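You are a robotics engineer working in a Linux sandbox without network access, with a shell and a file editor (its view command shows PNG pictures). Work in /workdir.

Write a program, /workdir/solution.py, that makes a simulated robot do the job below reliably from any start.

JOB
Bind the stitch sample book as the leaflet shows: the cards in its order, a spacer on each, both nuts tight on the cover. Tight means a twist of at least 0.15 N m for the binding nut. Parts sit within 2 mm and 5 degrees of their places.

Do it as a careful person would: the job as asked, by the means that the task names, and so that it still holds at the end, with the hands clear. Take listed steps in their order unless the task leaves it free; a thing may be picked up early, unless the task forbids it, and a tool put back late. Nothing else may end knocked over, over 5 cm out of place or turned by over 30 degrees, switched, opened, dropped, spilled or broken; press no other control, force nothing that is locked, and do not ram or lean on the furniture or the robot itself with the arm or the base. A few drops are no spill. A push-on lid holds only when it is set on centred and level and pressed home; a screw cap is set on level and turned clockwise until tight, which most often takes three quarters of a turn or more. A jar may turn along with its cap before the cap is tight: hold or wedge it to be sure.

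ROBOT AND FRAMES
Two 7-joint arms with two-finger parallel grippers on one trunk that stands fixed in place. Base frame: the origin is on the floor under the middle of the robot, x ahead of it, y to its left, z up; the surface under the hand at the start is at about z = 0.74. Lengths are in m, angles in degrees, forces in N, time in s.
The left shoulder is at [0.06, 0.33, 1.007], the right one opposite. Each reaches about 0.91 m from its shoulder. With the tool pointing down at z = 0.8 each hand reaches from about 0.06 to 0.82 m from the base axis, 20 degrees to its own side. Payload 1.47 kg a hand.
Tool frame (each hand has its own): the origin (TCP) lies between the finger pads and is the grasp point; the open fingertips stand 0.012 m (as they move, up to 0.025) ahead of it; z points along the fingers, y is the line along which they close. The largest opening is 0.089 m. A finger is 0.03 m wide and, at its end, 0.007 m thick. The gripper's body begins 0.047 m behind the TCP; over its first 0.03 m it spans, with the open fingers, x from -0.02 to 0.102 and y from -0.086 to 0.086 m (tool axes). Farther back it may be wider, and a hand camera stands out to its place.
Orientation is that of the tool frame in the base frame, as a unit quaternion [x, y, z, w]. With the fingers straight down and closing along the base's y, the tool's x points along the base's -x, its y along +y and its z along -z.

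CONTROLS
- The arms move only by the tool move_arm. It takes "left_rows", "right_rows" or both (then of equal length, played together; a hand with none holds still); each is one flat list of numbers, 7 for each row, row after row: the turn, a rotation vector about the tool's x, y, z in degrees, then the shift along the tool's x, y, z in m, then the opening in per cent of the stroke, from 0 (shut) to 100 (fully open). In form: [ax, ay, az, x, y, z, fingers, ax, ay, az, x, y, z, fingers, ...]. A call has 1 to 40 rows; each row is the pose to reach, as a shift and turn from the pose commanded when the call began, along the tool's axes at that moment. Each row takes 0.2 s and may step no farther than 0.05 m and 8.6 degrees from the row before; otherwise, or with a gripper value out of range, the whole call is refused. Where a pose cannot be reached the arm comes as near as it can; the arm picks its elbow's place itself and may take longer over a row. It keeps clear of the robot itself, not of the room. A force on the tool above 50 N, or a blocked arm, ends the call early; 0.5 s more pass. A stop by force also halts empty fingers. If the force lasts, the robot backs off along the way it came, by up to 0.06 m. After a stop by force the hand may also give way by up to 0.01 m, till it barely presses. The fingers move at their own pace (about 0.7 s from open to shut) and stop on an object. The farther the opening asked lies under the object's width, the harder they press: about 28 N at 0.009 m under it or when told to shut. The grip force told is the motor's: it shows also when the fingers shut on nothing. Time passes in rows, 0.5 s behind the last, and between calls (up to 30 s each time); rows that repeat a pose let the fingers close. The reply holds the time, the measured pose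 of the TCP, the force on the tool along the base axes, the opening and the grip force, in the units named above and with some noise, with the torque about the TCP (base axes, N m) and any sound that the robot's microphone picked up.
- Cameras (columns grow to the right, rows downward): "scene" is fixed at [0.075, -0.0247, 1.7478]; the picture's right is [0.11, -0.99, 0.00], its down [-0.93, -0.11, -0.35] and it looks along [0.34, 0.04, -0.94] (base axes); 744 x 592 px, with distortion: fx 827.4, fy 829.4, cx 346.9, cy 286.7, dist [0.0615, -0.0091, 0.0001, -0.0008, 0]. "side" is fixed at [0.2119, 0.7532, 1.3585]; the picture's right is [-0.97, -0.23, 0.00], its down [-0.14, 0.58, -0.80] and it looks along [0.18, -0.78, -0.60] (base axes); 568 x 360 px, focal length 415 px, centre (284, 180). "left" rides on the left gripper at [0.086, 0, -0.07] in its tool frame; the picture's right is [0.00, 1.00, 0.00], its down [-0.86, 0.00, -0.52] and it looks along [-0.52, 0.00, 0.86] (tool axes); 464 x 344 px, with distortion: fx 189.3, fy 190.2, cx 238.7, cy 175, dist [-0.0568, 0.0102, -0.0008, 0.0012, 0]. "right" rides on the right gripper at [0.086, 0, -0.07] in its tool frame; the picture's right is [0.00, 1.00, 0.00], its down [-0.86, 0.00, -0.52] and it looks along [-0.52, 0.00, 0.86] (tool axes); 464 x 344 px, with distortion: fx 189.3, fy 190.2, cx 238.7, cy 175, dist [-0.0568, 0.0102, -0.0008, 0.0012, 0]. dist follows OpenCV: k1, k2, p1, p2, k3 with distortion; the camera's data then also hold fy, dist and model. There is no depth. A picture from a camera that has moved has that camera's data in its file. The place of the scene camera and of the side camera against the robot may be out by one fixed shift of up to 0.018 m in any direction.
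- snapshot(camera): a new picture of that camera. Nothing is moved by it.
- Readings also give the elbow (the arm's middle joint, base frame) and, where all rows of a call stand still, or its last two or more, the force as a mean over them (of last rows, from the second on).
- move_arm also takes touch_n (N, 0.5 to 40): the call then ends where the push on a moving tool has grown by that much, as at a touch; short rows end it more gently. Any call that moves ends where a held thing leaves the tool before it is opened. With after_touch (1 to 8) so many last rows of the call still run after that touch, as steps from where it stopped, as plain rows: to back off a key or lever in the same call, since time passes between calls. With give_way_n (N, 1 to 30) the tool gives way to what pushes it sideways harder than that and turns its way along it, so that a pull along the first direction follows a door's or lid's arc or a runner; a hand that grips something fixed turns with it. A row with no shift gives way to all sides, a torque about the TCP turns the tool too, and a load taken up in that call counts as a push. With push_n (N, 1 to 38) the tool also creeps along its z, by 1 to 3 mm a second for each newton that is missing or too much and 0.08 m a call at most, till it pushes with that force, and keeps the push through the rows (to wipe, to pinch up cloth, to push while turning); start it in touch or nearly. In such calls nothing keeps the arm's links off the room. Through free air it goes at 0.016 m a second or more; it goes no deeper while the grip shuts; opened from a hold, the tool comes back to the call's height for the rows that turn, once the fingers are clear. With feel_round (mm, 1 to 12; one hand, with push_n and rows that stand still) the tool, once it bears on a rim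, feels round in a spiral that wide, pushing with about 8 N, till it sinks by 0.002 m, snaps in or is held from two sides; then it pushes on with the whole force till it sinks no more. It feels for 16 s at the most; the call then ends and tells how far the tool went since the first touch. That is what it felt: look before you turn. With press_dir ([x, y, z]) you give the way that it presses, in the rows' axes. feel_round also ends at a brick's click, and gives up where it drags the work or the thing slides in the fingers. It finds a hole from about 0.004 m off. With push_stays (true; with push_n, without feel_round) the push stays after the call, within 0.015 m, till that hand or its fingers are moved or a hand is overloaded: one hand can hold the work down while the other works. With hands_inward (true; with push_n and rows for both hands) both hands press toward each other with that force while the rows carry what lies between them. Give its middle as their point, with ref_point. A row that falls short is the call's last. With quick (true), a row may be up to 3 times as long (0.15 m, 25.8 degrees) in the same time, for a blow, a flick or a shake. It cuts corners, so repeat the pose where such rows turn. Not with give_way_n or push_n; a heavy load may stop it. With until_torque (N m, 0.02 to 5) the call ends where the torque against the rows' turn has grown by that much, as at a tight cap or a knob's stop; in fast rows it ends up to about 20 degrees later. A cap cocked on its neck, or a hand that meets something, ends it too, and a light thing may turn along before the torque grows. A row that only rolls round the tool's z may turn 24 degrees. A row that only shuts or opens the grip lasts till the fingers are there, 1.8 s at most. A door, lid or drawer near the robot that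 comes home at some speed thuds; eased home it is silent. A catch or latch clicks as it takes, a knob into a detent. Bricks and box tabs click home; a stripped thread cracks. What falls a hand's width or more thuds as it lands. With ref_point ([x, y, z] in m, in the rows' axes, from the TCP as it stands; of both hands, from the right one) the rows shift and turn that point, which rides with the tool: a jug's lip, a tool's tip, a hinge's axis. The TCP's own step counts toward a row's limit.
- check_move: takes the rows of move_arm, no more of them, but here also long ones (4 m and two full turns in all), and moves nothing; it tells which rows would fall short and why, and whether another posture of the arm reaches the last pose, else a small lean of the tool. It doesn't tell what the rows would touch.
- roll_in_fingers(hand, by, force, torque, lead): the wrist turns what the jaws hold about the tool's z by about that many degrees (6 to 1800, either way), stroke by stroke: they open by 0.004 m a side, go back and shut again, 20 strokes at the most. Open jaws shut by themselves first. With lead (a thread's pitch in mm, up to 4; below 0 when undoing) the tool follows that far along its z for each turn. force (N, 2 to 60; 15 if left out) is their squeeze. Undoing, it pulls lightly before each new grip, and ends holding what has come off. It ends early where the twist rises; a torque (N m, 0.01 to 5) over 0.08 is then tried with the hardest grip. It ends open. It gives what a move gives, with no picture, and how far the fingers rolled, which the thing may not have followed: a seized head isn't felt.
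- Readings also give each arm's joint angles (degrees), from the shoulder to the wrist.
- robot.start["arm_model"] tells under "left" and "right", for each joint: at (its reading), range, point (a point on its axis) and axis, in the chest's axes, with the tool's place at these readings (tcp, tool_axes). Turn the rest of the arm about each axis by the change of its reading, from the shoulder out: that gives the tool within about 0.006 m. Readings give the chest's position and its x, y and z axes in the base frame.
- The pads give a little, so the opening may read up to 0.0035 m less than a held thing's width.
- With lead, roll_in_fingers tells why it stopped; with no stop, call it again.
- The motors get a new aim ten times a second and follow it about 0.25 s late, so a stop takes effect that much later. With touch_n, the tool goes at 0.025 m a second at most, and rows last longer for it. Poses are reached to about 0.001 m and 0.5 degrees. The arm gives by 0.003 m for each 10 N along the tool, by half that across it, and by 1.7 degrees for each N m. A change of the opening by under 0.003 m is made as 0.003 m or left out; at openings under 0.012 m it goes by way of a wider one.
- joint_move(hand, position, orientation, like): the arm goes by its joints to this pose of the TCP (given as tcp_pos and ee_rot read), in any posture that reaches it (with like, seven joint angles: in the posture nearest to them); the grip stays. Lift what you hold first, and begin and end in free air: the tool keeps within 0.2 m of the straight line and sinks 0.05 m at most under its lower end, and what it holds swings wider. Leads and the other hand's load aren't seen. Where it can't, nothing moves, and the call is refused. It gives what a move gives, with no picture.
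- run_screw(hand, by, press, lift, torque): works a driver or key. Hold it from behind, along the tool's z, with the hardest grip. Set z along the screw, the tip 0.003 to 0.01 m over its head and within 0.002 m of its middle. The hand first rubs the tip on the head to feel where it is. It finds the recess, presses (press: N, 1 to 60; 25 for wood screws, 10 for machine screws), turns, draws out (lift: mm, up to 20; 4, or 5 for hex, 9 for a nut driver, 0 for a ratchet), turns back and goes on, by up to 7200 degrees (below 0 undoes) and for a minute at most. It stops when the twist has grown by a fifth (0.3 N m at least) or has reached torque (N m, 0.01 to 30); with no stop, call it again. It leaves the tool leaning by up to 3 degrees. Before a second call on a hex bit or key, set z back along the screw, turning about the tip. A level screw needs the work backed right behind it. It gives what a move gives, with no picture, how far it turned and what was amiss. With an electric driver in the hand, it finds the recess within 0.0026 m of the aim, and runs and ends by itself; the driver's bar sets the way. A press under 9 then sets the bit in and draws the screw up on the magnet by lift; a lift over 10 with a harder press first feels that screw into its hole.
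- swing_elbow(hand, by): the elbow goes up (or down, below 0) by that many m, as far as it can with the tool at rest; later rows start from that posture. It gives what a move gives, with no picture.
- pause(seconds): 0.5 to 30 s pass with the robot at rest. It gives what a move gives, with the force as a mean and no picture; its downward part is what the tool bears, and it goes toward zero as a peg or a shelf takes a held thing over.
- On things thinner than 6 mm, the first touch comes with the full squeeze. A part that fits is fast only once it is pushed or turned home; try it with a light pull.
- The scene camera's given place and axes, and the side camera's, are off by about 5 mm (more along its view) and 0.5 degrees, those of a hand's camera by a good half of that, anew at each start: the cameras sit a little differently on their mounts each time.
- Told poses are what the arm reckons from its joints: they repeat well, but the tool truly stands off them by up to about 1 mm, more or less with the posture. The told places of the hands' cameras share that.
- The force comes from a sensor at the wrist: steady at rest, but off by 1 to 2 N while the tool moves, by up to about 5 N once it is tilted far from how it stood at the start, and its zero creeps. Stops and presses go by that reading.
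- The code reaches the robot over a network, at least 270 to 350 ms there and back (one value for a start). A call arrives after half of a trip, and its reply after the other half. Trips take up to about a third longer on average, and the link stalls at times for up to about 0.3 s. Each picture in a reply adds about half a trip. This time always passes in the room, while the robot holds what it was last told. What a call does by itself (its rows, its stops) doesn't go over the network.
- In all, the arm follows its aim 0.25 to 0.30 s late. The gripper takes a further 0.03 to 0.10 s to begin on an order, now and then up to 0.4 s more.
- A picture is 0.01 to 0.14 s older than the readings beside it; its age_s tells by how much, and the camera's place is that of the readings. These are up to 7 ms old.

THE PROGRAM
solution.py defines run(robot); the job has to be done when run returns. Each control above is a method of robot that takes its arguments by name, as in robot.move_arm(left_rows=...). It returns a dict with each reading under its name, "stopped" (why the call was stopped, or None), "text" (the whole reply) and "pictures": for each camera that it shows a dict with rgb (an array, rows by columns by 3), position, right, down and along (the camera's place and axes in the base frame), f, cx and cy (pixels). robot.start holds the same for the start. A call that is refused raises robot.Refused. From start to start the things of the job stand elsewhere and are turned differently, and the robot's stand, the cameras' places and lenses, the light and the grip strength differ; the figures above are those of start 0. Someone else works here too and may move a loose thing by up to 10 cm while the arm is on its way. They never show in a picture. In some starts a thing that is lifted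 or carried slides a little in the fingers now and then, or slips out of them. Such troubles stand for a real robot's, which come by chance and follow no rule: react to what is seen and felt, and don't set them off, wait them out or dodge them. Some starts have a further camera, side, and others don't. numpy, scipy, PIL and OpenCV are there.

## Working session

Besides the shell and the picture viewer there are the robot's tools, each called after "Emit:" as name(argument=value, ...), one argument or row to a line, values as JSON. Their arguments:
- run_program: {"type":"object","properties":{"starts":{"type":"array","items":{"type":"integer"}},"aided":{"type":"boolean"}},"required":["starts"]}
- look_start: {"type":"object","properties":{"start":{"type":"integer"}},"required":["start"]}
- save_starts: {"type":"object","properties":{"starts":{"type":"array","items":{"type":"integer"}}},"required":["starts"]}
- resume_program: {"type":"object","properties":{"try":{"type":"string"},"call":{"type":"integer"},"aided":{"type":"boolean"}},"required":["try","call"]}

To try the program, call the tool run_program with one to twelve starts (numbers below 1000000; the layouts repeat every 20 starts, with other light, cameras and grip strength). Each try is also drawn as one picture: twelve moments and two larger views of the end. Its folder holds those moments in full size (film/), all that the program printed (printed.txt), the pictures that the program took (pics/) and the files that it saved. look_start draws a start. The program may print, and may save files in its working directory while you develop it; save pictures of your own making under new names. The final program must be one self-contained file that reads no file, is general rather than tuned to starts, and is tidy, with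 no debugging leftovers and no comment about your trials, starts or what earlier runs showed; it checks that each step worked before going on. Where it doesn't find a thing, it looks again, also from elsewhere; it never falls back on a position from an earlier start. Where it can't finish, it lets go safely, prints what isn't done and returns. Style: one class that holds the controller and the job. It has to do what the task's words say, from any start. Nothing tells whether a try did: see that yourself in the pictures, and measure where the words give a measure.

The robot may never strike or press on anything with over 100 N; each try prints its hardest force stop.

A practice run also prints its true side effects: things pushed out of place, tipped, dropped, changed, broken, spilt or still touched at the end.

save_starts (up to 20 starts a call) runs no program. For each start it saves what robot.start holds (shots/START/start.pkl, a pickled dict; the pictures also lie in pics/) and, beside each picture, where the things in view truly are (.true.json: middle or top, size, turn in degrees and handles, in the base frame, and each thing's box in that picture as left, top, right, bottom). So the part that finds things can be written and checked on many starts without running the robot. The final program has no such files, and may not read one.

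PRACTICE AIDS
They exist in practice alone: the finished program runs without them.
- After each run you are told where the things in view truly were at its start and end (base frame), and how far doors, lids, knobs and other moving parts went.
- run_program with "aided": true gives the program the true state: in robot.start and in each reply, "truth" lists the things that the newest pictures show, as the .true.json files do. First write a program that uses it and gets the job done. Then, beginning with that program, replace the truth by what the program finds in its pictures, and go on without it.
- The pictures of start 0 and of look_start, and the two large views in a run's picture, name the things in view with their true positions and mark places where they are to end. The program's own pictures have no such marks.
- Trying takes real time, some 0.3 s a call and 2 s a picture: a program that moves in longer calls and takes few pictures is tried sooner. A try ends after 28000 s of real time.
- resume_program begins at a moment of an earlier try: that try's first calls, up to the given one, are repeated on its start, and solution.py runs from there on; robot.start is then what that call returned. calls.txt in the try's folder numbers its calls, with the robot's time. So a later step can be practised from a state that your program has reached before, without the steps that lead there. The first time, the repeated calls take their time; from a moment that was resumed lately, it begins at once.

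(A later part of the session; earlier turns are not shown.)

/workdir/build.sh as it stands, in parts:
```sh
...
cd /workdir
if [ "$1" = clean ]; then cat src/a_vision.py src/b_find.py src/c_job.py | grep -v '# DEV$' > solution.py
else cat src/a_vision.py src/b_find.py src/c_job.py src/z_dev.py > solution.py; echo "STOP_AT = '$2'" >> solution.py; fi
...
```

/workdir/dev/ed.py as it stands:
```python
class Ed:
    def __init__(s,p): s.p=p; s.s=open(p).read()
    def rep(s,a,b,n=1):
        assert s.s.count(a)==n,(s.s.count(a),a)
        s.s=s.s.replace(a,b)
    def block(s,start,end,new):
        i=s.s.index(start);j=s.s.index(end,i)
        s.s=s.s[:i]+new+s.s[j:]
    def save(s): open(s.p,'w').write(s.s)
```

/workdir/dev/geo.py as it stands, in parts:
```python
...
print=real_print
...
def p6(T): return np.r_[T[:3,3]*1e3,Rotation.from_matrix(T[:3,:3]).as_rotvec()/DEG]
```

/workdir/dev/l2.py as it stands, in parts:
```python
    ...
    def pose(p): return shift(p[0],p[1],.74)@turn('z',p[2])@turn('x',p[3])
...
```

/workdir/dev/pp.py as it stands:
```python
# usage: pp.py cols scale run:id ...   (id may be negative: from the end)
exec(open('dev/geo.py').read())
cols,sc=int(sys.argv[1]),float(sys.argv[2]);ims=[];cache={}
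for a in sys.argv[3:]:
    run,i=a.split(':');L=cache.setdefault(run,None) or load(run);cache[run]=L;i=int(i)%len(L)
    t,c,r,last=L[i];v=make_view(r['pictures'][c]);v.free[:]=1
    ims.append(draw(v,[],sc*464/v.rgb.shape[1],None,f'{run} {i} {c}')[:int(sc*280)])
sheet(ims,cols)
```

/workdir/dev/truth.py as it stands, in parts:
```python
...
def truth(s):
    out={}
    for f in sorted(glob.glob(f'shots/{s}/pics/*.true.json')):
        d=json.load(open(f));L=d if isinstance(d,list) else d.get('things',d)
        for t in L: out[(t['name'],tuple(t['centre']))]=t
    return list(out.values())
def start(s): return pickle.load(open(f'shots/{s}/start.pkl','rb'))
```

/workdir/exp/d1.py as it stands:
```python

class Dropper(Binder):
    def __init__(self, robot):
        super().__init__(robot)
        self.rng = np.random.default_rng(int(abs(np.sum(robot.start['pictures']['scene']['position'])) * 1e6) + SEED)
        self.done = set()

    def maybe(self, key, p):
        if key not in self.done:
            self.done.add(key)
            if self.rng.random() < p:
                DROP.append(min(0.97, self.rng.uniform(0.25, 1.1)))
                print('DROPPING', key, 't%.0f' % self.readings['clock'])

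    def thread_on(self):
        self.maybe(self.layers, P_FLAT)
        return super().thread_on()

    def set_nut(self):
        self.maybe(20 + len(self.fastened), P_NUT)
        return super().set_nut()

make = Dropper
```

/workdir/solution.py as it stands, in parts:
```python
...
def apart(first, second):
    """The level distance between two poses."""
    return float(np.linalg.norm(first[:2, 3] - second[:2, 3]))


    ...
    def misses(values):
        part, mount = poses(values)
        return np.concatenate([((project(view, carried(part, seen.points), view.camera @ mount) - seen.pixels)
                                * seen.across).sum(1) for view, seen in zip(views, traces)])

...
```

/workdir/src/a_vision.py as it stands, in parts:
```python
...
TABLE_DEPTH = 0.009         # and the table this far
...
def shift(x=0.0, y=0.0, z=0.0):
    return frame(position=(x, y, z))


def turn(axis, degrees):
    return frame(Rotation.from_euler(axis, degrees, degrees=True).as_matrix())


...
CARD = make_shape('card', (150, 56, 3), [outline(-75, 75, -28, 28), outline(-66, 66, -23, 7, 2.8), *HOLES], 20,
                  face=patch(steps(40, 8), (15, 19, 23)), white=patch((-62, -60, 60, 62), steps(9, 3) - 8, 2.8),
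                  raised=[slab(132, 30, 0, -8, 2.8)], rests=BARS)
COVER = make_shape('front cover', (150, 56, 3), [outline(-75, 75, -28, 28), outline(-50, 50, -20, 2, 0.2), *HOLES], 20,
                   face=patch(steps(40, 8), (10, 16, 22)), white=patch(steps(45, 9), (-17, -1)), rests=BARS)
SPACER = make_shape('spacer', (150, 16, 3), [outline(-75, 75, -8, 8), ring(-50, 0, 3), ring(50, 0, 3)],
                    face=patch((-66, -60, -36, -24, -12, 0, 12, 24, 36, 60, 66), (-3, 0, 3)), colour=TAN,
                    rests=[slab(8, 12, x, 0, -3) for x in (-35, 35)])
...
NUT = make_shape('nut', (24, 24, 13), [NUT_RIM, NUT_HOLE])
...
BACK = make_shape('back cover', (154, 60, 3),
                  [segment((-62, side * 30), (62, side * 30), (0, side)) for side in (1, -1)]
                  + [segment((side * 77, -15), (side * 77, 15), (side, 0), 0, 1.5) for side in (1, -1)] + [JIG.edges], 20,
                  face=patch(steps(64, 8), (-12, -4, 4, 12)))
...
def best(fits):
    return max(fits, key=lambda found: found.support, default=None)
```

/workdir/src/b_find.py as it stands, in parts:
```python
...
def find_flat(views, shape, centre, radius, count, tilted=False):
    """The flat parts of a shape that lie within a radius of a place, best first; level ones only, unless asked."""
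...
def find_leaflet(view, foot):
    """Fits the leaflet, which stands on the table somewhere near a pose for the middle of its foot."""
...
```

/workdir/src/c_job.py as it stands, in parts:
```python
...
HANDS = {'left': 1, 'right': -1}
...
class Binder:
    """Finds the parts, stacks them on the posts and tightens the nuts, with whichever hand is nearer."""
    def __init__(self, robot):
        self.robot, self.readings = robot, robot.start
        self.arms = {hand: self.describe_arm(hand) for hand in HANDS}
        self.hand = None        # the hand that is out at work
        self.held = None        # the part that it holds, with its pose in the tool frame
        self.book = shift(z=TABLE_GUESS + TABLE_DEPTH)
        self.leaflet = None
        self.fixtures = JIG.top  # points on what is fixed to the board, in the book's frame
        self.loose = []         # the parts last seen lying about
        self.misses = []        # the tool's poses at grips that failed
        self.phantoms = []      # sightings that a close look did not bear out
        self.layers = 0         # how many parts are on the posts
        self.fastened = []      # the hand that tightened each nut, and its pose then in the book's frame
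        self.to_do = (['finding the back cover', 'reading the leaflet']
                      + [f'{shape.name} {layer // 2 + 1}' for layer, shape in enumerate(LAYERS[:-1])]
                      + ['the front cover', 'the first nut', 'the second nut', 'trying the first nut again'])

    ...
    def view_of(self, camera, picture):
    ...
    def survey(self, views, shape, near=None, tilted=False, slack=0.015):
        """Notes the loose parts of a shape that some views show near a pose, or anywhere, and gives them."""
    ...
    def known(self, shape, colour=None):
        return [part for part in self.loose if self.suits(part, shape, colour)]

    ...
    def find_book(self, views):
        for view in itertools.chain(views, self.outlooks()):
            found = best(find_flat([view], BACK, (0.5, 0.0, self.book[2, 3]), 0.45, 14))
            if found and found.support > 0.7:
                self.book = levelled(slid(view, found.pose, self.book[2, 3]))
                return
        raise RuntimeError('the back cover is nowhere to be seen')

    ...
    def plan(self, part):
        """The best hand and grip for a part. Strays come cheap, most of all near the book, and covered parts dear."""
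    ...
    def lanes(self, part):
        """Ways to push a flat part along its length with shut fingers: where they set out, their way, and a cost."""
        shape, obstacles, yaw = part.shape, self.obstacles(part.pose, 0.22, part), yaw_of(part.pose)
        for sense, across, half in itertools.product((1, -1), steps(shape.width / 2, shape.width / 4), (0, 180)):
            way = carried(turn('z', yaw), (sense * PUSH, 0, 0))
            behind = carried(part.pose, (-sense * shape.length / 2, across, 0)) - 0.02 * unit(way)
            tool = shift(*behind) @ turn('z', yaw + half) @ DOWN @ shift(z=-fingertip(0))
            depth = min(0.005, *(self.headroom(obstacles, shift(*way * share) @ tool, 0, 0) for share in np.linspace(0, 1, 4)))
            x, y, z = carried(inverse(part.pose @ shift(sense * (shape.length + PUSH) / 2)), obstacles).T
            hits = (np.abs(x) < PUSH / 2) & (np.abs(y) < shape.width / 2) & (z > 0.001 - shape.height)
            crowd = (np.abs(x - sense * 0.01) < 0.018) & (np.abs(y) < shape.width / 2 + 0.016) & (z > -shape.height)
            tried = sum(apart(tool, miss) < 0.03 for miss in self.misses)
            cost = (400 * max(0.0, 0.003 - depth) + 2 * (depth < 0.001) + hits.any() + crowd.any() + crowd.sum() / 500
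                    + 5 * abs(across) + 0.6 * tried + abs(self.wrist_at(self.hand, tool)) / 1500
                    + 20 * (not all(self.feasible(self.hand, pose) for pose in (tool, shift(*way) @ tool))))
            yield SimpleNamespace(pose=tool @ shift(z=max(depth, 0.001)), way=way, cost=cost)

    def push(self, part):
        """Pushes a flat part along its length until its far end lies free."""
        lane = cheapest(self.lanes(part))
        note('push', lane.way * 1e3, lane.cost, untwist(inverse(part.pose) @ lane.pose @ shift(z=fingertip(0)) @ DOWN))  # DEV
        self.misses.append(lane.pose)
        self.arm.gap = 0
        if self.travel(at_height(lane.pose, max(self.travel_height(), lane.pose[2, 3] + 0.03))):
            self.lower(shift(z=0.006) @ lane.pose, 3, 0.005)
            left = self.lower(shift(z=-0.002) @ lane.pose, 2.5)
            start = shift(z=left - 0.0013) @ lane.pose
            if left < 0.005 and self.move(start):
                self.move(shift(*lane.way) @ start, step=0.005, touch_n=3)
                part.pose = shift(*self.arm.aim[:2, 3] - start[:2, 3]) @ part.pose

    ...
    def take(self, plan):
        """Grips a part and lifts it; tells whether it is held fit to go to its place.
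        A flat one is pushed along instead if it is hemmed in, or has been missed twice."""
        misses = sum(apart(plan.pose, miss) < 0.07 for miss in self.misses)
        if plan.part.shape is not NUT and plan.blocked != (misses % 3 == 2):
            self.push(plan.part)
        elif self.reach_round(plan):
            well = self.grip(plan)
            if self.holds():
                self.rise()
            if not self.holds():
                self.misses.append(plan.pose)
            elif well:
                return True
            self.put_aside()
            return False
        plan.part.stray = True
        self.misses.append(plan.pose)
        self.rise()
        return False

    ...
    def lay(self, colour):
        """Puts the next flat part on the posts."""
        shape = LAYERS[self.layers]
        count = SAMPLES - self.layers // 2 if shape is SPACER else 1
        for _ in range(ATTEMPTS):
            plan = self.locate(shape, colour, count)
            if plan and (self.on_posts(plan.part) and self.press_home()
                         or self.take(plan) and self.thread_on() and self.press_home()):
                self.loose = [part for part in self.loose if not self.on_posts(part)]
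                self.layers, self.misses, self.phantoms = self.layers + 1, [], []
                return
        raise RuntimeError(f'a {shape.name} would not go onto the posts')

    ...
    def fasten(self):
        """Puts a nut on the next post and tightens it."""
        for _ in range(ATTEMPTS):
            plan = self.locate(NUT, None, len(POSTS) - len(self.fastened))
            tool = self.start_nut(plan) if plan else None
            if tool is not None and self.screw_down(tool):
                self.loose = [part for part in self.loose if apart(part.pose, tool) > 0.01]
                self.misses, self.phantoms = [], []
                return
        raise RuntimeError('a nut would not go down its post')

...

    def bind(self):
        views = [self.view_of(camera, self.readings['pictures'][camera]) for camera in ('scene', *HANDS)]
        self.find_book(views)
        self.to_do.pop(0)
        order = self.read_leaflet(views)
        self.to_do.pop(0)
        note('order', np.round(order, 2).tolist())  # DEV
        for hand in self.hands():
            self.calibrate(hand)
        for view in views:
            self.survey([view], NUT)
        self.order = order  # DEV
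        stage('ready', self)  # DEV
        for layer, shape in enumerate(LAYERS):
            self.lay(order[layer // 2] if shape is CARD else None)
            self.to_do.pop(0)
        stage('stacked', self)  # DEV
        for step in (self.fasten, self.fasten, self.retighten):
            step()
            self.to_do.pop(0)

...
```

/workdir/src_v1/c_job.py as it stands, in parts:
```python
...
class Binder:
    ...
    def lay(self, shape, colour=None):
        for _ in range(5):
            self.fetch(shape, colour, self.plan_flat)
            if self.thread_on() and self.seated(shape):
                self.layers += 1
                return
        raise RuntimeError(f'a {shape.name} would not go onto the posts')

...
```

```bash
cd /workdir && grep -n "PIC" runs/018_start12/trace.txt | awk -F: '$1>1005 && $1<1035' | cut -c1-60; sed -n 1011,1030p runs/018_start12/trace.txt | cut -c1-200 | sed 's/ w[0-9]* / /'; python3 dev/pp.py 3 0.8 018_start12:163 018_start12:164 018_start12:165 018_start12:166 018_start12:167 018_start12:168
```

```text
1006:   #697 PIC 165 left
1022:   #708 PIC 166 left
1024:   #710 PIC 167 left
1026:   #712 PIC 168 left
1032:   #713 PIC 169 scene
plan (left True True -3.228 ASB [-58.0 3.2 2.6 | -37.90 -0.22 0.08])
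   #698 t1594 l n4 (0.5446 0.1037 0.8376) y-91 j66 e[0.4 -0.2 -0.2 | 0.08 -0.08 -0.11] F(-0.6 0.4 -0.1) Tz0.02 g59.9/0    
   #699 t1597 l n13 (0.5444 0.1041 0.7743) y-91 j66 e[-0.0 -0.0 -0.0 | -0.00 -0.16 -0.11] F(-0.4 0.3 0.1) Tz0.02 g59.9/0 {'touch_n': 4}   
   #700 t1599 l n4 (0.5449 0.1043 0.7678) y-91 j66 e[-0.2 -0.5 -0.1 | -0.00 -0.16 -0.11] F(-0.4 0.4 -0.1) Tz0.02 g59.9/0 {'touch_n': 3}   
   #701 t1600 l n3 (0.5448 0.1043 0.7704) y-91 j66 e[-0.2 -0.4 0.0 | -0.00 -0.16 -0.11] F(-0.6 0.3 -0.1) Tz0.02 g59.9/0    
   #702 t1602 l n2 (0.5445 0.1041 0.7713) y-91 j66 e[0.0 -0.0 -0.9 | -0.16 0.03 -0.08] F(-1.9 0 2.1) Tz0.01 g39.2/0    
   #703 t1603 l n2 (0.5445 0.1043 0.7718) y-91 j66 e[-0.2 -0.0 -1.2 | -0.29 0.03 -0.23] F(-0.7 0.7 2.6) Tz0.04 g24.3/28    
   #704 t1605 l n7 (0.5445 0.1045 0.837) y-91 j66 e[-0.3 -0.0 0.4 | 0.01 -0.06 -0.10] F(-0.6 0.4 -0.4) Tz0.01 g5.9/28    
   #705 t1607 l n2 (0.5445 0.1045 0.8369) y-91 j66 e[-0.3 -0.0 0.4 | 0.01 -0.05 -0.08] F(-0.6 0.5 -0.1) Tz0.01 g69.9/0    
   #706 t1608 l n3 (0.5445 0.1045 0.8369) y-91 j66 e[-0.2 -0.0 0.5 | 0.01 -0.04 -0.07] F(-0.6 0.4 -0.1) Tz0.01 g69.9/0    
   #707 t1610 l n5 (0.5419 0.0259 0.8754) y-91 j58 e[0.2 0.3 -0.0 | 0.00 0.16 0.22] F(-0.7 0.4 -0.1) Tz0.01 g88.8/0    
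   #708 PIC 166 left
   #709 t1612 l n4 (0.6026 0.0751 0.8753) y-91 j66 e[-0.0 0.4 0.1 | -0.08 0.08 0.22] F(-0.8 0.3 -0.1) Tz0.02 g88.8/0    
   #710 PIC 167 left
   #711 t1614 l n5 (0.4824 0.0771 0.8755) y-91 j60 e[-0.1 0.6 -0.1 | 0.08 0.08 0.22] F(-0.4 0.4 0) Tz0.03 g88.8/0    
   #712 PIC 168 left
survey front cover 1 ()
survey spacer 1 ()
survey nut 1 ((0.54 [653.7 27.5 760.0 | -0.07 0.09 0.00] 0))
survey card 3 ((0.82 [575.3 10.4 767.5 | 2.77 -2.96 -90.15] 4))
```

View /workdir/v/a.png

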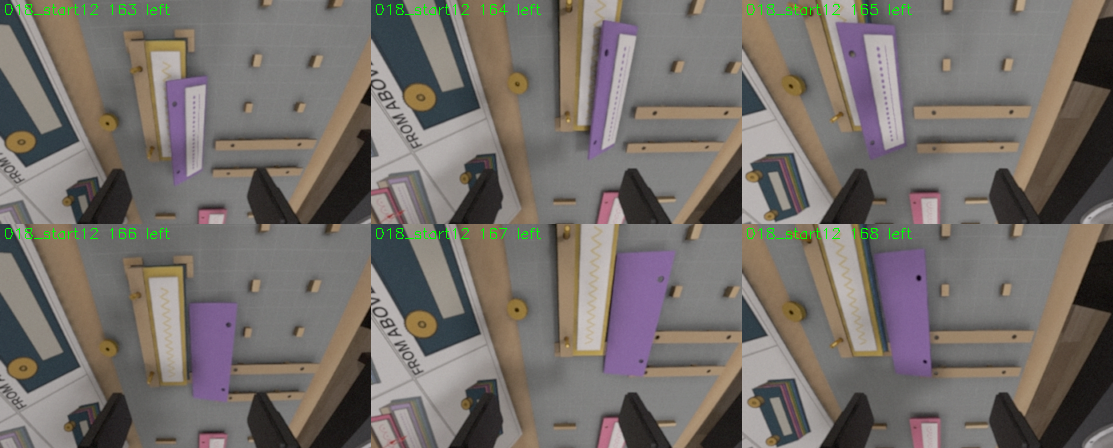

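```bash
cd /workdir && cat > /tmp/e3.py <<'E'
import sys; sys.path.insert(0,'dev')
from ed import Ed
e=Ed('src/c_job.py')
e.rep('''        self.misses = []        # the tool's poses at grips that failed
        self.phantoms = []      # sightings that a close look did not bear out
''','''        self.misses = []        # in the present step: the tool's poses at grips that failed,
        self.pushes = []        # those from which it pushed a part,
        self.phantoms = []      # and sightings that a close look did not bear out
''')
e.rep("apart(tool, miss) < 0.03 for miss in self.misses)","apart(tool, earlier) < 0.03 for earlier in self.pushes)")
e.rep("        self.misses.append(lane.pose)\n","        self.pushes.append(lane.pose)\n")
e.rep("plan.blocked != (misses % 3 == 2):","(misses < 5 if plan.blocked else misses % 3 == 2):")
e.rep('''                self.layers, self.misses, self.phantoms = self.layers + 1, [], []
''','''                self.layers += 1
''')
e.rep('''                self.misses, self.phantoms = [], []
''','')
e.rep('self.to_do.pop(0)','self.tick_off()',4)
e.rep('''    def bind(self):''','''    def tick_off(self):
        self.to_do.pop(0)
        self.misses, self.pushes, self.phantoms = [], [], []

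    def bind(self):''')
e.save()
E
python3 /tmp/e3.py && ./build.sh dev '' && (echo 'SEED=1; P_FLAT=0.3; P_NUT=0.4'; cat exp/d1.py) >> solution.py; cat dev/bench.py | head -30; cat dev/f3.py | head -30
```

```text
1859 solution.py
exec(open('dev/geo.py').read())
from multiprocessing import Pool
cv2.setNumThreads(1)
KINDS=('neat','held')
for a in sys.argv[1:]: exec(a)
cases=pickle.load(open('v/cases.pkl','rb'));SH={s.name:s for s in (CARD,COVER,SPACER)}
cases=[c for c in cases if c['kind'] in KINDS]
def one(k):
    c=cases[k];shape=SH[c['shape']];out=[];rng=np.random.default_rng(k)
    for rgb in (c['view'].rgb,c['bad']):
        v=SimpleNamespace(**{**vars(c['view']),'rgb':rgb.astype(np.float32),'maps':{}})
        if c['kind']=='neat':
            fs=find_flat([v],shape,(*c['pose'][:2,3]+rng.normal(0,.004,2),c['book'][2,3]+.008),.13,6)
            f=min(fs,key=lambda f:apart(f.pose,c['pose']),default=None)
            odd=sum(abs(g.pose[2,3]-c['book'][2,3]-.009)>.004 and apart(g.pose,c['book'])>.03 for g in fs)
            if f is None or apart(f.pose,c['pose'])>.02: out.append([0,*[np.nan]*4,odd]);continue
            e=p6(inverse(c['pose'])@headed(f.pose,c['pose'][:3,0]));out.append([f.support,e[0],e[1],(f.pose[2,3]-c['book'][2,3]-.009)*1e3,(yaw_of(f.pose)-yaw_of(c['pose'])+90)%180-90,odd])
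        else:
            g=changed(c['pose'],rng.normal(0,(.7,.2,.5,.1,.3,.1),(1,6)))[0]
            f=fit([v],shape,g,(2,1,1,.5 if shape is SPACER else 1.5,2,1),reaches=(2,1.5,1,.8));e=p6(inverse(c['pose'])@f.pose)
            h=(c['layer']+1)*.003
            w=without(v,body(shape,c['pose'],.001),body(CARD,c['book']@shift(z=h),.001,h))
            j=best(fit([w],JIG,g,(2,2,2,0,0,.15),reaches=(1.5,1.2,.8)) for g in (c['book'],*likeliest([w],JIG,variations(c['book'],steps(4.5,1.5),steps(4.5,1.5),steps(4,1)))))
            k2=fit([w],JIG,c['book'],(.3,.3,0,0,0,.05),reaches=(2,1.2,.8))
            out.append([f.support,*e[[0,1,2,5]],0,j.support,*p6(inverse(c['book'])@j.pose)[:2],*p6(inverse(c['book'])@k2.pose)[:2]])
    return out
with Pool(2) as p: R=p.map(one,range(len(cases)))
for kind in KINDS:
  for name in SH:
    ks=[k for k,c in enumerate(cases) if c['kind']==kind and c['shape']==name];a=np.array([R[k] for k in ks])
from geo import *
L5=load('005_start0');L6=load('006_start0')
X=twist(np.r_[np.array([1.17,0,-.74])*MM,np.array([-.1,.06,.05])*DEG])
ims=[]
for t,c,x in(('righthover',(.335,-.134,.755),X),('lefthover',(.604,.235,.755),np.eye(4)),('leftdone',(.543,.06,.791),np.eye(4)),('rightlift',(.335,-.134,.828),X),('leftover',(.543,.06,.802),np.eye(4))):
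    v=hv(L6[t],x);t0=time.time();fs=find_nuts([v],c,.05,3)
    print(t,time.time()-t0,[(round(f.support,2),p6(f.pose)[:3],round(tilt_of(f.pose))) for f in fs]);ims.append(draw(v,fs,4,(190,290,140,260)))
sheet(ims,5)
for s in range(20):
    T=[t for t in truth(s) if 'nut' in t['name']]
    for c in('scene','left','right'):
        v=sv(s,c);b=[t for t in truth(s) if 'board' in t['name']][0]['centre']
        v=without(v,carried(shift(b[0]+.21,b[1],.74)@turn('z',-90)@LEAFLET_SLOPE,box(steps(.33,.066),np.linspace(.006,.31,9),(0,))))
        fs=find_nuts([v],(.5,0,.753),.5,6)
        print(s,c[0],' '.join('%.2f/%d%s'%(f.support,tilt_of(f.pose),'' if min(np.linalg.norm(f.pose[:2,3]-t['centre'][:2]) for t in T)<.025 else '!!') for f in fs),end=' | ')
    print([t['tilt'] for t in T])
```

```bash
cd /workdir && ls shots | tr '\n' ' ' && cat > dev/f4.py <<'E'
exec(open('dev/geo.py').read())
from multiprocessing import Pool
cv2.setNumThreads(1)
import os
note=lambda *a:0
def one(s):
    r=start(s);T=truth(s)
    b=Binder(SimpleNamespace(start=r))
    views=[b.view_of(c,r['pictures'][c]) for c in ('scene',*HANDS)]
    sup=[]
    for v in views[:1]:
        f=best(find_flat([v],BACK,(0.5,0,b.book[2,3]),.45,14));sup.append(f and round(f.support,2))
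    b.outlooks=lambda:iter(())
    try: b.find_book(views)
    except RuntimeError: return f'{s} NO BOOK {sup}'
    foot=shift(*b.book[:3,3]+(0.14,0,-TABLE_DEPTH))@turn('z',-90)
    lf=[find_leaflet(v,foot) for v in views]
    b.leaflet=best(lf).pose
    for v,shape in itertools.product(views,(CARD,COVER,SPACER,NUT)): b.survey([v],shape)
    return f'{s} back {sup} leaf {[round(f.support,2) for f in lf]} '+' '.join(f'{sh.name[0]}{len(b.known(sh))}/{sum(p.stray for p in b.known(sh))}' for sh in (CARD,COVER,SPACER,NUT))
with Pool(2) as p: print('\n'.join(p.map(one,sorted(int(x) for x in os.listdir('shots')))))
E
time python3 dev/f4.py
```

```text
0 1 10 11 12 13 14 15 16 17 18 19 2 3 4 5 6 7 8 9 0 back [0.94] leaf [0.8, 0.99, 0.92] c5/0 f1/0 s5/0 n2/0
1 back [1.0] leaf [0.97, 0.67, 0.35] c6/0 f2/0 s5/0 n2/0
2 NO BOOK [0.7]
3 back [0.96] leaf [0.98, 0.87, 0.98] c5/0 f2/0 s5/0 n2/0
4 back [0.91] leaf [0.88, 0.99, 0.94] c5/0 f1/0 s5/0 n2/1
5 back [0.95] leaf [0.75, 0.94, 0.93] c5/0 f1/0 s5/0 n2/1
6 back [0.92] leaf [0.83, 0.94, 0.93] c5/0 f1/0 s5/0 n2/1
7 back [None] leaf [0.97, 0.95, 0.95] c5/0 f2/0 s5/0 n3/1
8 back [0.73] leaf [0.95, 0.96, 0.93] c5/0 f2/0 s5/0 n2/1
9 back [0.99] leaf [0.94, 0.96, 0.96] c5/0 f1/0 s5/0 n2/1
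10 back [0.9] leaf [0.9, 0.96, 0.96] c5/0 f1/0 s5/0 n2/1
11 NO BOOK [None]
12 back [1.0] leaf [0.99, 0.92, 0.41] c5/0 f1/0 s5/0 n2/0
13 back [0.92] leaf [0.9, 0.95, 0.99] c5/0 f1/0 s5/0 n2/0
14 back [1.0] leaf [0.96, 0.95, 0.96] c5/0 f1/0 s5/0 n2/1
15 back [0.79] leaf [0.87, 0.94, 0.9] c5/0 f1/0 s5/0 n3/3
16 back [1.0] leaf [0.87, 0.98, 0.97] c5/0 f1/0 s5/0 n3/1
17 back [0.99] leaf [0.94, 0.77, 0.46] c5/0 f1/0 s5/0 n2/0
18 back [1.0] leaf [0.96, 0.4, 0.98] c5/0 f1/0 s5/0 n2/1
19 back [0.95] leaf [0.91, 0.96, 0.95] c5/0 f1/0 s5/0 n2/1
real	5m0.312s
user	9m6.585s
sys	0m8.036s
```

```bash
cd /workdir && cat > dev/f5.py <<'E'
exec(open('dev/geo.py').read())
cv2.setNumThreads(1)
note=lambda *a:0
ims=[]
for s in (1,3,7,8):
    r=start(s);T=truth(s)
    b=Binder(SimpleNamespace(start=r))
    views=[b.view_of(c,r['pictures'][c]) for c in ('scene',*HANDS)]
    b.outlooks=lambda:iter(())
    b.find_book(views)
    foot=shift(*b.book[:3,3]+(0.14,0,-TABLE_DEPTH))@turn('z',-90)
    b.leaflet=best(find_leaflet(v,foot) for v in views).pose
    for (c,v),shape in itertools.product(zip('slr',views),(CARD,COVER)):
        for f in b.survey([v],shape):
            t=min(T,key=lambda t:np.linalg.norm(np.array(t['centre'][:2])-f.pose[:2,3]))
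            print(s,c,shape.name,'%.2f'%f.support,p6(f.pose)[:3],t['name'],'%.0f'%(1e3*np.linalg.norm(np.array(t['centre'][:2])-f.pose[:2,3])),f.tint,flush=True)
E
nohup python3 dev/f5.py > v/f5.txt 2>&1 &
```

```text
(no output)
```

Emit:
run_program(
  starts=[0,2,6,7,8,10,11,12,15,18],
)

```text
start 0: the program ran to its end; ended at 4265 s after 1355 calls; force stops 0; side effects: none; picture: runs/023_start0/film.png
truly, at the start (base frame, m): sample card middle [0.348, -0.275, 0.758], turned -90.0 degrees; spacer strip middle [0.38, 0.12, 0.756], turned 0.0 degrees; sample card middle [0.548, 0.295, 0.758], turned -90.0 degrees; spacer strip middle [0.38, 0.065, 0.756], turned 0.0 degrees; sample card middle [0.548, -0.275, 0.758], turned -90.0 degrees; spacer strip middle [0.38, 0.01, 0.756], turned 0.0 degrees; sample card middle [0.348, 0.295, 0.758], turned -90.0 degrees; spacer strip middle [0.38, -0.045, 0.756], turned 0.0 degrees; sample card middle [0.448, 0.295, 0.758], turned -90.0 degrees; spacer strip middle [0.38, -0.1, 0.756], turned 0.0 degrees; front cover middle [0.448, -0.275, 0.756], turned -90.0 degrees; binding nut middle [0.604, 0.235, 0.752], turned -105.0 degrees; binding nut middle [0.335, -0.134, 0.752], turned -99.0 degrees; book parts board middle [0.448, 0.01, 0.747], turned -90.0 degrees; sample book leaflet middle [0.747, -0.022, 0.873], turned -90.0 degrees; back cover middle [0.523, 0.01, 0.768], turned -90.0 degrees
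truly, at the end (base frame, m): sample card middle [0.525, 0.012, 0.753], turned -90.0 degrees; spacer strip middle [0.545, 0.012, 0.76], turned -89.0 degrees; sample card middle [0.526, 0.012, 0.759], turned -90.0 degrees; spacer strip middle [0.545, 0.012, 0.778], turned -90.0 degrees; sample card middle [0.526, 0.012, 0.765], turned -89.0 degrees; spacer strip middle [0.546, 0.012, 0.754], turned 90.0 degrees; sample card middle [0.525, 0.012, 0.771], turned -90.0 degrees; spacer strip middle [0.545, 0.012, 0.766], turned 91.0 degrees; sample card middle [0.525, 0.013, 0.777], turned -90.0 degrees; spacer strip middle [0.545, 0.012, 0.772], turned 90.0 degrees; front cover middle [0.525, 0.013, 0.781], turned -91.0 degrees; binding nut middle [0.545, -0.037, 0.789], turned 29.0 degrees; binding nut middle [0.545, 0.063, 0.789], turned -43.0 degrees
Stopped because a nut would not go down its post. Not done: the second nut, trying the first nut again.
wall 15556.122385978699 epoch 1798159166.7209246

start 2: the program ran to its end; ended at 992 s after 448 calls; force stops 0; side effects: none; picture: runs/023_start2/film.png
truly, at the start (base frame, m): sample card middle [0.398, -0.375, 0.758], turned -90.0 degrees; spacer strip middle [0.43, 0.02, 0.756], turned 0.0 degrees; sample card middle [0.598, 0.195, 0.758], turned -90.0 degrees; spacer strip middle [0.43, -0.035, 0.756], turned 0.0 degrees; sample card middle [0.598, -0.375, 0.758], turned -90.0 degrees; spacer strip middle [0.43, -0.09, 0.756], turned 0.0 degrees; sample card middle [0.398, 0.195, 0.758], turned -90.0 degrees; spacer strip middle [0.43, -0.145, 0.756], turned 0.0 degrees; sample card middle [0.498, 0.195, 0.758], turned -90.0 degrees; spacer strip middle [0.43, -0.2, 0.756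], turned 0.0 degrees; front cover middle [0.498, -0.375, 0.756], turned -90.0 degrees; binding nut middle [0.665, 0.117, 0.749], turned 150.0 degrees; binding nut middle [0.398, -0.257, 0.752], turned 63.0 degrees; book parts board middle [0.498, -0.09, 0.747], turned -90.0 degrees; back cover middle [0.573, -0.09, 0.768], turned -90.0 degrees; sample book leaflet middle [0.821, -0.174, 0.873], turned -91.0 degrees
truly, at the end (base frame, m): sample card middle [0.574, -0.09, 0.753], turned -90.0 degrees; spacer strip middle [0.594, -0.089, 0.772], turned 90.0 degrees; sample card middle [0.574, -0.089, 0.759], turned -90.0 degrees; spacer strip middle [0.594, -0.089, 0.778], turned -90.0 degrees; sample card middle [0.574, -0.09, 0.765], turned -90.0 degrees; spacer strip middle [0.594, -0.089, 0.766], turned -90.0 degrees; sample card middle [0.574, -0.089, 0.771], turned -90.0 degrees; spacer strip middle [0.593, -0.09, 0.76], turned -90.0 degrees; sample card middle [0.573, -0.089, 0.777], turned -90.0 degrees; spacer strip middle [0.593, -0.09, 0.754], turned 90.0 degrees; front cover middle [0.574, -0.09, 0.781], turned -90.0 degrees; binding nut middle [0.609, -0.071, 0.757], turned -90.0 degrees; binding nut middle [0.593, -0.14, 0.789], turned 29.0 degrees; book parts board middle [0.498, -0.09, 0.747], turned -90.0 degrees
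Stopped because a nut is nowhere to be seen. Not done: the second nut, trying the first nut again.
wall 1733.2011501789093 epoch 1798159102.7320468

start 6: the program ran to its end; ended at 1883 s after 696 calls; force stops 0; side effects: none; picture: runs/023_start6/film.png
truly, at the start (base frame, m): sample card middle [0.348, -0.425, 0.758], turned -90.0 degrees; spacer strip middle [0.38, -0.03, 0.756], turned 0.0 degrees; sample card middle [0.548, 0.145, 0.758], turned -90.0 degrees; spacer strip middle [0.38, -0.085, 0.756], turned 0.0 degrees; sample card middle [0.548, -0.425, 0.758], turned -90.0 degrees; spacer strip middle [0.38, -0.14, 0.756], turned 0.0 degrees; sample card middle [0.348, 0.145, 0.758], turned -90.0 degrees; spacer strip middle [0.38, -0.195, 0.756], turned 0.0 degrees; sample card middle [0.448, 0.145, 0.758], turned -90.0 degrees; spacer strip middle [0.38, -0.25, 0.756], turned 0.0 degrees; front cover middle [0.448, -0.425, 0.756], turned -90.0 degrees; binding nut middle [0.614, -0.168, 0.749], turned 149.0 degrees; binding nut middle [0.591, -0.265, 0.752], turned 125.0 degrees; book parts board middle [0.448, -0.14, 0.747], turned -90.0 degrees; back cover middle [0.523, -0.14, 0.768], turned -90.0 degrees; sample book leaflet middle [0.765, -0.169, 0.873], turned -82.0 degrees
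truly, at the end (base frame, m): sample card middle [0.524, -0.14, 0.753], turned -90.0 degrees; spacer strip middle [0.543, -0.14, 0.772], turned 90.0 degrees; sample card middle [0.524, -0.139, 0.759], turned -90.0 degrees; spacer strip middle [0.544, -0.14, 0.754], turned -90.0 degrees; sample card middle [0.524, -0.14, 0.765], turned -90.0 degrees; spacer strip middle [0.543, -0.14, 0.766], turned -90.0 degrees; sample card middle [0.524, -0.14, 0.771], turned -90.0 degrees; spacer strip middle [0.543, -0.139, 0.76], turned 90.0 degrees; sample card middle [0.524, -0.14, 0.777], turned -90.0 degrees; spacer strip middle [0.401, -0.258, 0.754], turned 0.0 degrees; front cover middle [0.448, -0.425, 0.756], turned -90.0 degrees; binding nut middle [0.614, -0.168, 0.749], turned 149.0 degrees; binding nut middle [0.591, -0.265, 0.752], turned 125.0 degrees; book parts board middle [0.448, -0.14, 0.747], turned -90.0 degrees; back cover middle [0.524, -0.14, 0.768], turned -90.0 degrees; teal stitched napkin middle [0.636, 0.452, 0.741], its own corners [[0.768, 0.331, 0.741], [0.759, 0.575, 0.742], [0.512, 0.568, 0.741], [0.521, 0.325, 0.743]], 100% lying open
Stopped because a spacer is nowhere to be seen. Not done: spacer 5, the front cover, the first nut, the second nut, trying the first nut again.
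wall 2608.5341856479645 epoch 1798159134.932657

start 7: the program ran to its end; ended at 1192 s after 515 calls; force stops 0; side effects: none; picture: runs/023_start7/film.png
truly, at the start (base frame, m): sample card middle [0.398, -0.325, 0.758], turned -90.0 degrees; spacer strip middle [0.43, 0.07, 0.756], turned 0.0 degrees; sample card middle [0.598, 0.245, 0.758], turned -90.0 degrees; spacer strip middle [0.43, 0.015, 0.756], turned 0.0 degrees; sample card middle [0.598, -0.325, 0.758], turned -90.0 degrees; spacer strip middle [0.43, -0.04, 0.756], turned 0.0 degrees; sample card middle [0.398, 0.245, 0.758], turned -90.0 degrees; spacer strip middle [0.43, -0.095, 0.756], turned 0.0 degrees; sample card middle [0.498, 0.245, 0.758], turned -90.0 degrees; spacer strip middle [0.43, -0.15, 0.756], turned 0.0 degrees; front cover middle [0.498, -0.325, 0.756], turned -90.0 degrees; binding nut middle [0.638, 0.103, 0.752], turned 37.0 degrees; binding nut middle [0.646, -0.213, 0.752], turned 67.0 degrees; book parts board middle [0.498, -0.04, 0.747], turned -90.0 degrees; back cover middle [0.573, -0.04, 0.768], turned -90.0 degrees
truly, at the end (base frame, m): sample card middle [0.574, -0.04, 0.753], turned -91.0 degrees; spacer strip middle [0.593, -0.04, 0.76], turned -90.0 degrees; sample card middle [0.574, -0.04, 0.759], turned -90.0 degrees; spacer strip middle [0.593, -0.04, 0.772], turned -91.0 degrees; sample card middle [0.573, -0.04, 0.765], turned -91.0 degrees; spacer strip middle [0.593, -0.04, 0.778], turned -91.0 degrees; sample card middle [0.574, -0.04, 0.771], turned -91.0 degrees; spacer strip middle [0.593, -0.04, 0.766], turned 89.0 degrees; sample card middle [0.574, -0.04, 0.777], turned -91.0 degrees; spacer strip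 middle [0.593, -0.04, 0.754], turned 89.0 degrees; front cover middle [0.573, -0.04, 0.781], turned -90.0 degrees; binding nut middle [0.594, 0.01, 0.789], turned 40.0 degrees; binding nut middle [0.593, -0.09, 0.789], turned -73.0 degrees
The book is bound and both nuts are tight.
wall 2059.3864936828613 epoch 1798159135.6211724

start 8: the program ran to its end; ended at 766 s after 332 calls; force stops 0; side effects: none; picture: runs/023_start8/film.png
truly, at the start (base frame, m): sample card middle [0.398, -0.325, 0.758], turned -90.0 degrees; spacer strip middle [0.43, 0.07, 0.756], turned 0.0 degrees; sample card middle [0.598, 0.245, 0.758], turned -90.0 degrees; spacer strip middle [0.43, 0.015, 0.756], turned 0.0 degrees; sample card middle [0.598, -0.325, 0.758], turned -90.0 degrees; spacer strip middle [0.43, -0.04, 0.756], turned 0.0 degrees; sample card middle [0.398, 0.245, 0.758], turned -90.0 degrees; spacer strip middle [0.43, -0.095, 0.756], turned 0.0 degrees; sample card middle [0.498, 0.245, 0.758], turned -90.0 degrees; spacer strip middle [0.43, -0.15, 0.756], turned 0.0 degrees; front cover middle [0.498, -0.325, 0.756], turned -90.0 degrees; binding nut middle [0.631, 0.108, 0.752], turned 89.0 degrees; binding nut middle [0.324, -0.025, 0.746], turned 64.0 degrees; book parts board middle [0.498, -0.04, 0.747], turned -90.0 degrees; back cover middle [0.573, -0.04, 0.768], turned -90.0 degrees; sample book leaflet middle [0.808, -0.119, 0.873], turned -93.0 degrees
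truly, at the end (base frame, m): sample card middle [0.574, -0.039, 0.753], turned -90.0 degrees; spacer strip middle [0.593, -0.039, 0.76], turned 90.0 degrees; sample card middle [0.573, -0.039, 0.759], turned -90.0 degrees; spacer strip middle [0.593, -0.039, 0.772], turned 90.0 degrees; sample card middle [0.573, -0.04, 0.765], turned -90.0 degrees; spacer strip middle [0.593, -0.039, 0.778], turned -90.0 degrees; sample card middle [0.574, -0.039, 0.771], turned -90.0 degrees; spacer strip middle [0.593, -0.04, 0.766], turned -90.0 degrees; sample card middle [0.574, -0.039, 0.777], turned -90.0 degrees; spacer strip middle [0.593, -0.039, 0.754], turned -90.0 degrees; front cover middle [0.503, -0.099, 0.747], turned -90.0 degrees; binding nut middle [0.631, 0.108, 0.752], turned 89.0 degrees; binding nut middle [0.324, -0.025, 0.746], turned 64.0 degrees
Stopped because a front cover is nowhere to be seen. Not done: the front cover, the first nut, the second nut, trying the first nut again.
wall 1226.1066498756409 epoch 1798159134.7281902

start 10: the program ran to its end; ended at 1029 s after 478 calls; force stops 0; side effects: none; picture: runs/023_start10/film.png
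truly, at the start (base frame, m): sample card middle [0.348, -0.275, 0.758], turned -90.0 degrees; spacer strip middle [0.38, 0.12, 0.756], turned 0.0 degrees; sample card middle [0.548, 0.295, 0.758], turned -90.0 degrees; spacer strip middle [0.38, 0.065, 0.756], turned 0.0 degrees; sample card middle [0.548, -0.275, 0.758], turned -90.0 degrees; spacer strip middle [0.38, 0.01, 0.756], turned 0.0 degrees; sample card middle [0.348, 0.295, 0.758], turned -90.0 degrees; spacer strip middle [0.38, -0.045, 0.756], turned 0.0 degrees; sample card middle [0.448, 0.295, 0.758], turned -90.0 degrees; spacer strip middle [0.38, -0.1, 0.756], turned 0.0 degrees; front cover middle [0.448, -0.275, 0.756], turned -90.0 degrees; binding nut middle [0.619, 0.073, 0.747], turned 120.0 degrees; binding nut middle [0.587, -0.142, 0.752], turned 41.0 degrees; book parts board middle [0.448, 0.01, 0.747], turned -90.0 degrees; back cover middle [0.523, 0.01, 0.768], turned -90.0 degrees
truly, at the end (base frame, m): sample card middle [0.524, 0.01, 0.753], turned -91.0 degrees; spacer strip middle [0.543, 0.01, 0.76], turned -90.0 degrees; sample card middle [0.523, 0.01, 0.759], turned -91.0 degrees; spacer strip middle [0.543, 0.01, 0.772], turned -91.0 degrees; sample card middle [0.523, 0.009, 0.765], turned -91.0 degrees; spacer strip middle [0.543, 0.01, 0.778], turned -90.0 degrees; sample card middle [0.523, 0.009, 0.771], turned -91.0 degrees; spacer strip middle [0.543, 0.01, 0.766], turned 89.0 degrees; sample card middle [0.523, 0.01, 0.777], turned -91.0 degrees; spacer strip middle [0.543, 0.009, 0.754], turned 90.0 degrees; front cover middle [0.524, 0.009, 0.781], turned -91.0 degrees; binding nut middle [0.544, 0.06, 0.789], turned 131.0 degrees; binding nut middle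 [0.543, -0.04, 0.789], turned -9.0 degrees
The book is bound and both nuts are tight.
wall 1943.8110468387604 epoch 1798159102.6181405

start 11: the program ran to its end; ended at 1057 s after 500 calls; force stops 0; side effects: none; picture: runs/023_start11/film.png
truly, at the start (base frame, m): sample card middle [0.348, -0.325, 0.758], turned -90.0 degrees; spacer strip middle [0.38, 0.07, 0.756], turned 0.0 degrees; sample card middle [0.548, 0.245, 0.758], turned -90.0 degrees; spacer strip middle [0.38, 0.015, 0.756], turned 0.0 degrees; sample card middle [0.548, -0.325, 0.758], turned -90.0 degrees; spacer strip middle [0.38, -0.04, 0.756], turned 0.0 degrees; sample card middle [0.348, 0.245, 0.758], turned -90.0 degrees; spacer strip middle [0.38, -0.095, 0.756], turned 0.0 degrees; sample card middle [0.448, 0.245, 0.758], turned -90.0 degrees; spacer strip middle [0.38, -0.15, 0.756], turned 0.0 degrees; front cover middle [0.448, -0.325, 0.756], turned -90.0 degrees; binding nut middle [0.622, 0.147, 0.746], turned 120.0 degrees; binding nut middle [0.591, -0.217, 0.752], turned 46.0 degrees; book parts board middle [0.448, -0.04, 0.747], turned -90.0 degrees; back cover middle [0.523, -0.04, 0.768], turned -90.0 degrees
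truly, at the end (base frame, m): sample card middle [0.523, -0.04, 0.753], turned -91.0 degrees; spacer strip middle [0.543, -0.04, 0.76], turned 89.0 degrees; sample card middle [0.523, -0.04, 0.759], turned -91.0 degrees; spacer strip middle [0.543, -0.04, 0.772], turned 89.0 degrees; sample card middle [0.523, -0.04, 0.765], turned -91.0 degrees; spacer strip middle [0.543, -0.04, 0.778], turned 90.0 degrees; sample card middle [0.522, -0.04, 0.771], turned -91.0 degrees; spacer strip middle [0.543, -0.04, 0.766], turned 89.0 degrees; sample card middle [0.524, -0.04, 0.777], turned -91.0 degrees; spacer strip middle [0.543, -0.04, 0.754], turned 90.0 degrees; front cover middle [0.523, -0.039, 0.781], turned -90.0 degrees; binding nut middle [0.543, 0.01, 0.789], turned 150.0 degrees; binding nut middle [0.543, -0.09, 0.789], turned -165.0 degrees; teal stitched napkin middle [0.636, 0.552, 0.741], its own corners [[0.768, 0.431, 0.741], [0.759, 0.675, 0.742], [0.512, 0.668, 0.741], [0.521, 0.425, 0.743]], 100% lying open
The book is bound and both nuts are tight.
wall 1909.6765458583832 epoch 1798159164.049546

start 12: the program ran to its end; ended at 1359 s after 633 calls; force stops 0; side effects: none; picture: runs/023_start12/film.png
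truly, at the start (base frame, m): sample card middle [0.398, -0.275, 0.758], turned -90.0 degrees; spacer strip middle [0.43, 0.12, 0.756], turned 0.0 degrees; sample card middle [0.598, 0.295, 0.758], turned -90.0 degrees; spacer strip middle [0.43, 0.065, 0.756], turned 0.0 degrees; sample card middle [0.598, -0.275, 0.758], turned -90.0 degrees; spacer strip middle [0.43, 0.01, 0.756], turned 0.0 degrees; sample card middle [0.398, 0.295, 0.758], turned -90.0 degrees; spacer strip middle [0.43, -0.045, 0.756], turned 0.0 degrees; sample card middle [0.498, 0.295, 0.758], turned -90.0 degrees; spacer strip middle [0.43, -0.1, 0.756], turned 0.0 degrees; front cover middle [0.498, -0.275, 0.756], turned -90.0 degrees; binding nut middle [0.652, 0.027, 0.752], turned -78.0 degrees; binding nut middle [0.641, -0.159, 0.752], turned 105.0 degrees; book parts board middle [0.498, 0.01, 0.747], turned -90.0 degrees; back cover middle [0.573, 0.01, 0.768], turned -90.0 degrees; sample book leaflet middle [0.796, 0.077, 0.873], turned -87.0 degrees
truly, at the end (base frame, m): sample card middle [0.573, 0.01, 0.753], turned -91.0 degrees; spacer strip middle [0.593, 0.01, 0.76], turned 89.0 degrees; sample card middle [0.573, 0.01, 0.759], turned -91.0 degrees; spacer strip middle [0.593, 0.01, 0.772], turned 89.0 degrees; sample card middle [0.573, 0.01, 0.765], turned -91.0 degrees; spacer strip middle [0.594, 0.01, 0.778], turned 90.0 degrees; sample card middle [0.573, 0.01, 0.771], turned -91.0 degrees; spacer strip middle [0.593, 0.01, 0.766], turned -91.0 degrees; sample card middle [0.573, 0.01, 0.777], turned -90.0 degrees; spacer strip middle [0.593, 0.01, 0.754], turned 89.0 degrees; front cover middle [0.573, 0.01, 0.781], turned -91.0 degrees; binding nut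 middle [0.594, 0.06, 0.789], turned 149.0 degrees; binding nut middle [0.593, -0.04, 0.789], turned 60.0 degrees
The book is bound and both nuts are tight.
wall 2336.2203261852264 epoch 1798159133.2442417

start 15: the program ran to its end; ended at 1306 s after 554 calls; force stops 0; side effects: none; picture: runs/023_start15/film.png
truly, at the start (base frame, m): sample card middle [0.298, -0.325, 0.758], turned -90.0 degrees; spacer strip middle [0.33, 0.07, 0.756], turned 0.0 degrees; sample card middle [0.498, 0.245, 0.758], turned -90.0 degrees; spacer strip middle [0.33, 0.015, 0.756], turned 0.0 degrees; sample card middle [0.498, -0.325, 0.758], turned -90.0 degrees; spacer strip middle [0.33, -0.04, 0.756], turned 0.0 degrees; sample card middle [0.298, 0.245, 0.758], turned -90.0 degrees; spacer strip middle [0.33, -0.095, 0.756], turned 0.0 degrees; sample card middle [0.398, 0.245, 0.758], turned -90.0 degrees; spacer strip middle [0.33, -0.15, 0.756], turned 0.0 degrees; front cover middle [0.398, -0.325, 0.756], turned -90.0 degrees; binding nut middle [0.588, -0.023, 0.746], turned 124.0 degrees; binding nut middle [0.568, -0.143, 0.747], turned 78.0 degrees; back cover middle [0.473, -0.04, 0.768], turned -90.0 degrees; sample book leaflet middle [0.718, -0.04, 0.873], turned -90.0 degrees; book parts board middle [0.398, -0.04, 0.747], turned -90.0 degrees
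truly, at the end (base frame, m): sample card middle [0.474, -0.039, 0.753], turned -90.0 degrees; spacer strip middle [0.494, -0.04, 0.76], turned -90.0 degrees; sample card middle [0.473, -0.039, 0.759], turned -90.0 degrees; spacer strip middle [0.494, -0.04, 0.772], turned -90.0 degrees; sample card middle [0.474, -0.04, 0.765], turned -90.0 degrees; spacer strip middle [0.494, -0.04, 0.778], turned -90.0 degrees; sample card middle [0.474, -0.039, 0.771], turned -90.0 degrees; spacer strip middle [0.494, -0.04, 0.766], turned 90.0 degrees; sample card middle [0.474, -0.039, 0.777], turned -90.0 degrees; spacer strip middle [0.494, -0.04, 0.754], turned -90.0 degrees; front cover middle [0.474, -0.04, 0.781], turned -90.0 degrees; binding nut middle [0.494, 0.01, 0.789], turned 19.0 degrees; binding nut middle [0.493, -0.09, 0.789], turned -45.0 degrees; teal stitched napkin middle [0.586, 0.552, 0.741], its own corners [[0.718, 0.431, 0.741], [0.709, 0.675, 0.742], [0.462, 0.668, 0.741], [0.471, 0.424, 0.743]], 100% lying open; book parts board middle [0.398, -0.04, 0.747], turned -90.0 degrees
The book is bound and both nuts are tight.
wall 2400.0287528038025 epoch 1798159102.719229

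start 18: the program ran to its end; ended at 1691 s after 729 calls; force stops 0; side effects: none; picture: runs/023_start18/film.png
truly, at the start (base frame, m): sample card middle [0.448, -0.275, 0.758], turned -90.0 degrees; spacer strip middle [0.48, 0.12, 0.756], turned 0.0 degrees; sample card middle [0.648, 0.295, 0.758], turned -90.0 degrees; spacer strip middle [0.48, 0.065, 0.756], turned 0.0 degrees; sample card middle [0.648, -0.275, 0.758], turned -90.0 degrees; spacer strip middle [0.48, 0.01, 0.756], turned 0.0 degrees; sample card middle [0.448, 0.295, 0.758], turned -90.0 degrees; spacer strip middle [0.48, -0.045, 0.756], turned 0.0 degrees; sample card middle [0.548, 0.295, 0.758], turned -90.0 degrees; spacer strip middle [0.48, -0.1, 0.756], turned 0.0 degrees; front cover middle [0.548, -0.275, 0.756], turned -90.0 degrees; binding nut middle [0.714, 0.033, 0.75], turned -117.0 degrees; binding nut middle [0.679, -0.161, 0.752], turned -21.0 degrees; book parts board middle [0.548, 0.01, 0.747], turned -90.0 degrees; back cover middle [0.623, 0.01, 0.768], turned -90.0 degrees
truly, at the end (base frame, m): sample card middle [0.624, 0.01, 0.753], turned -90.0 degrees; spacer strip middle [0.644, 0.01, 0.76], turned -90.0 degrees; sample card middle [0.623, 0.01, 0.759], turned -90.0 degrees; spacer strip middle [0.644, 0.011, 0.772], turned -90.0 degrees; sample card middle [0.624, 0.011, 0.765], turned -90.0 degrees; spacer strip middle [0.643, 0.01, 0.766], turned -90.0 degrees; sample card middle [0.623, 0.01, 0.771], turned -90.0 degrees; spacer strip middle [0.643, 0.01, 0.778], turned -90.0 degrees; sample card middle [0.624, 0.011, 0.777], turned -90.0 degrees; spacer strip middle [0.643, 0.01, 0.754], turned -90.0 degrees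; front cover middle [0.624, 0.01, 0.781], turned -90.0 degrees; binding nut middle [0.643, -0.04, 0.789], turned 113.0 degrees; binding nut middle [0.662, -0.13, 0.752], turned -22.0 degrees
Stopped because a nut would not go down its post. Not done: the second nut, trying the first nut again.
wall 2656.283723115921 epoch 1798159102.7475278
```

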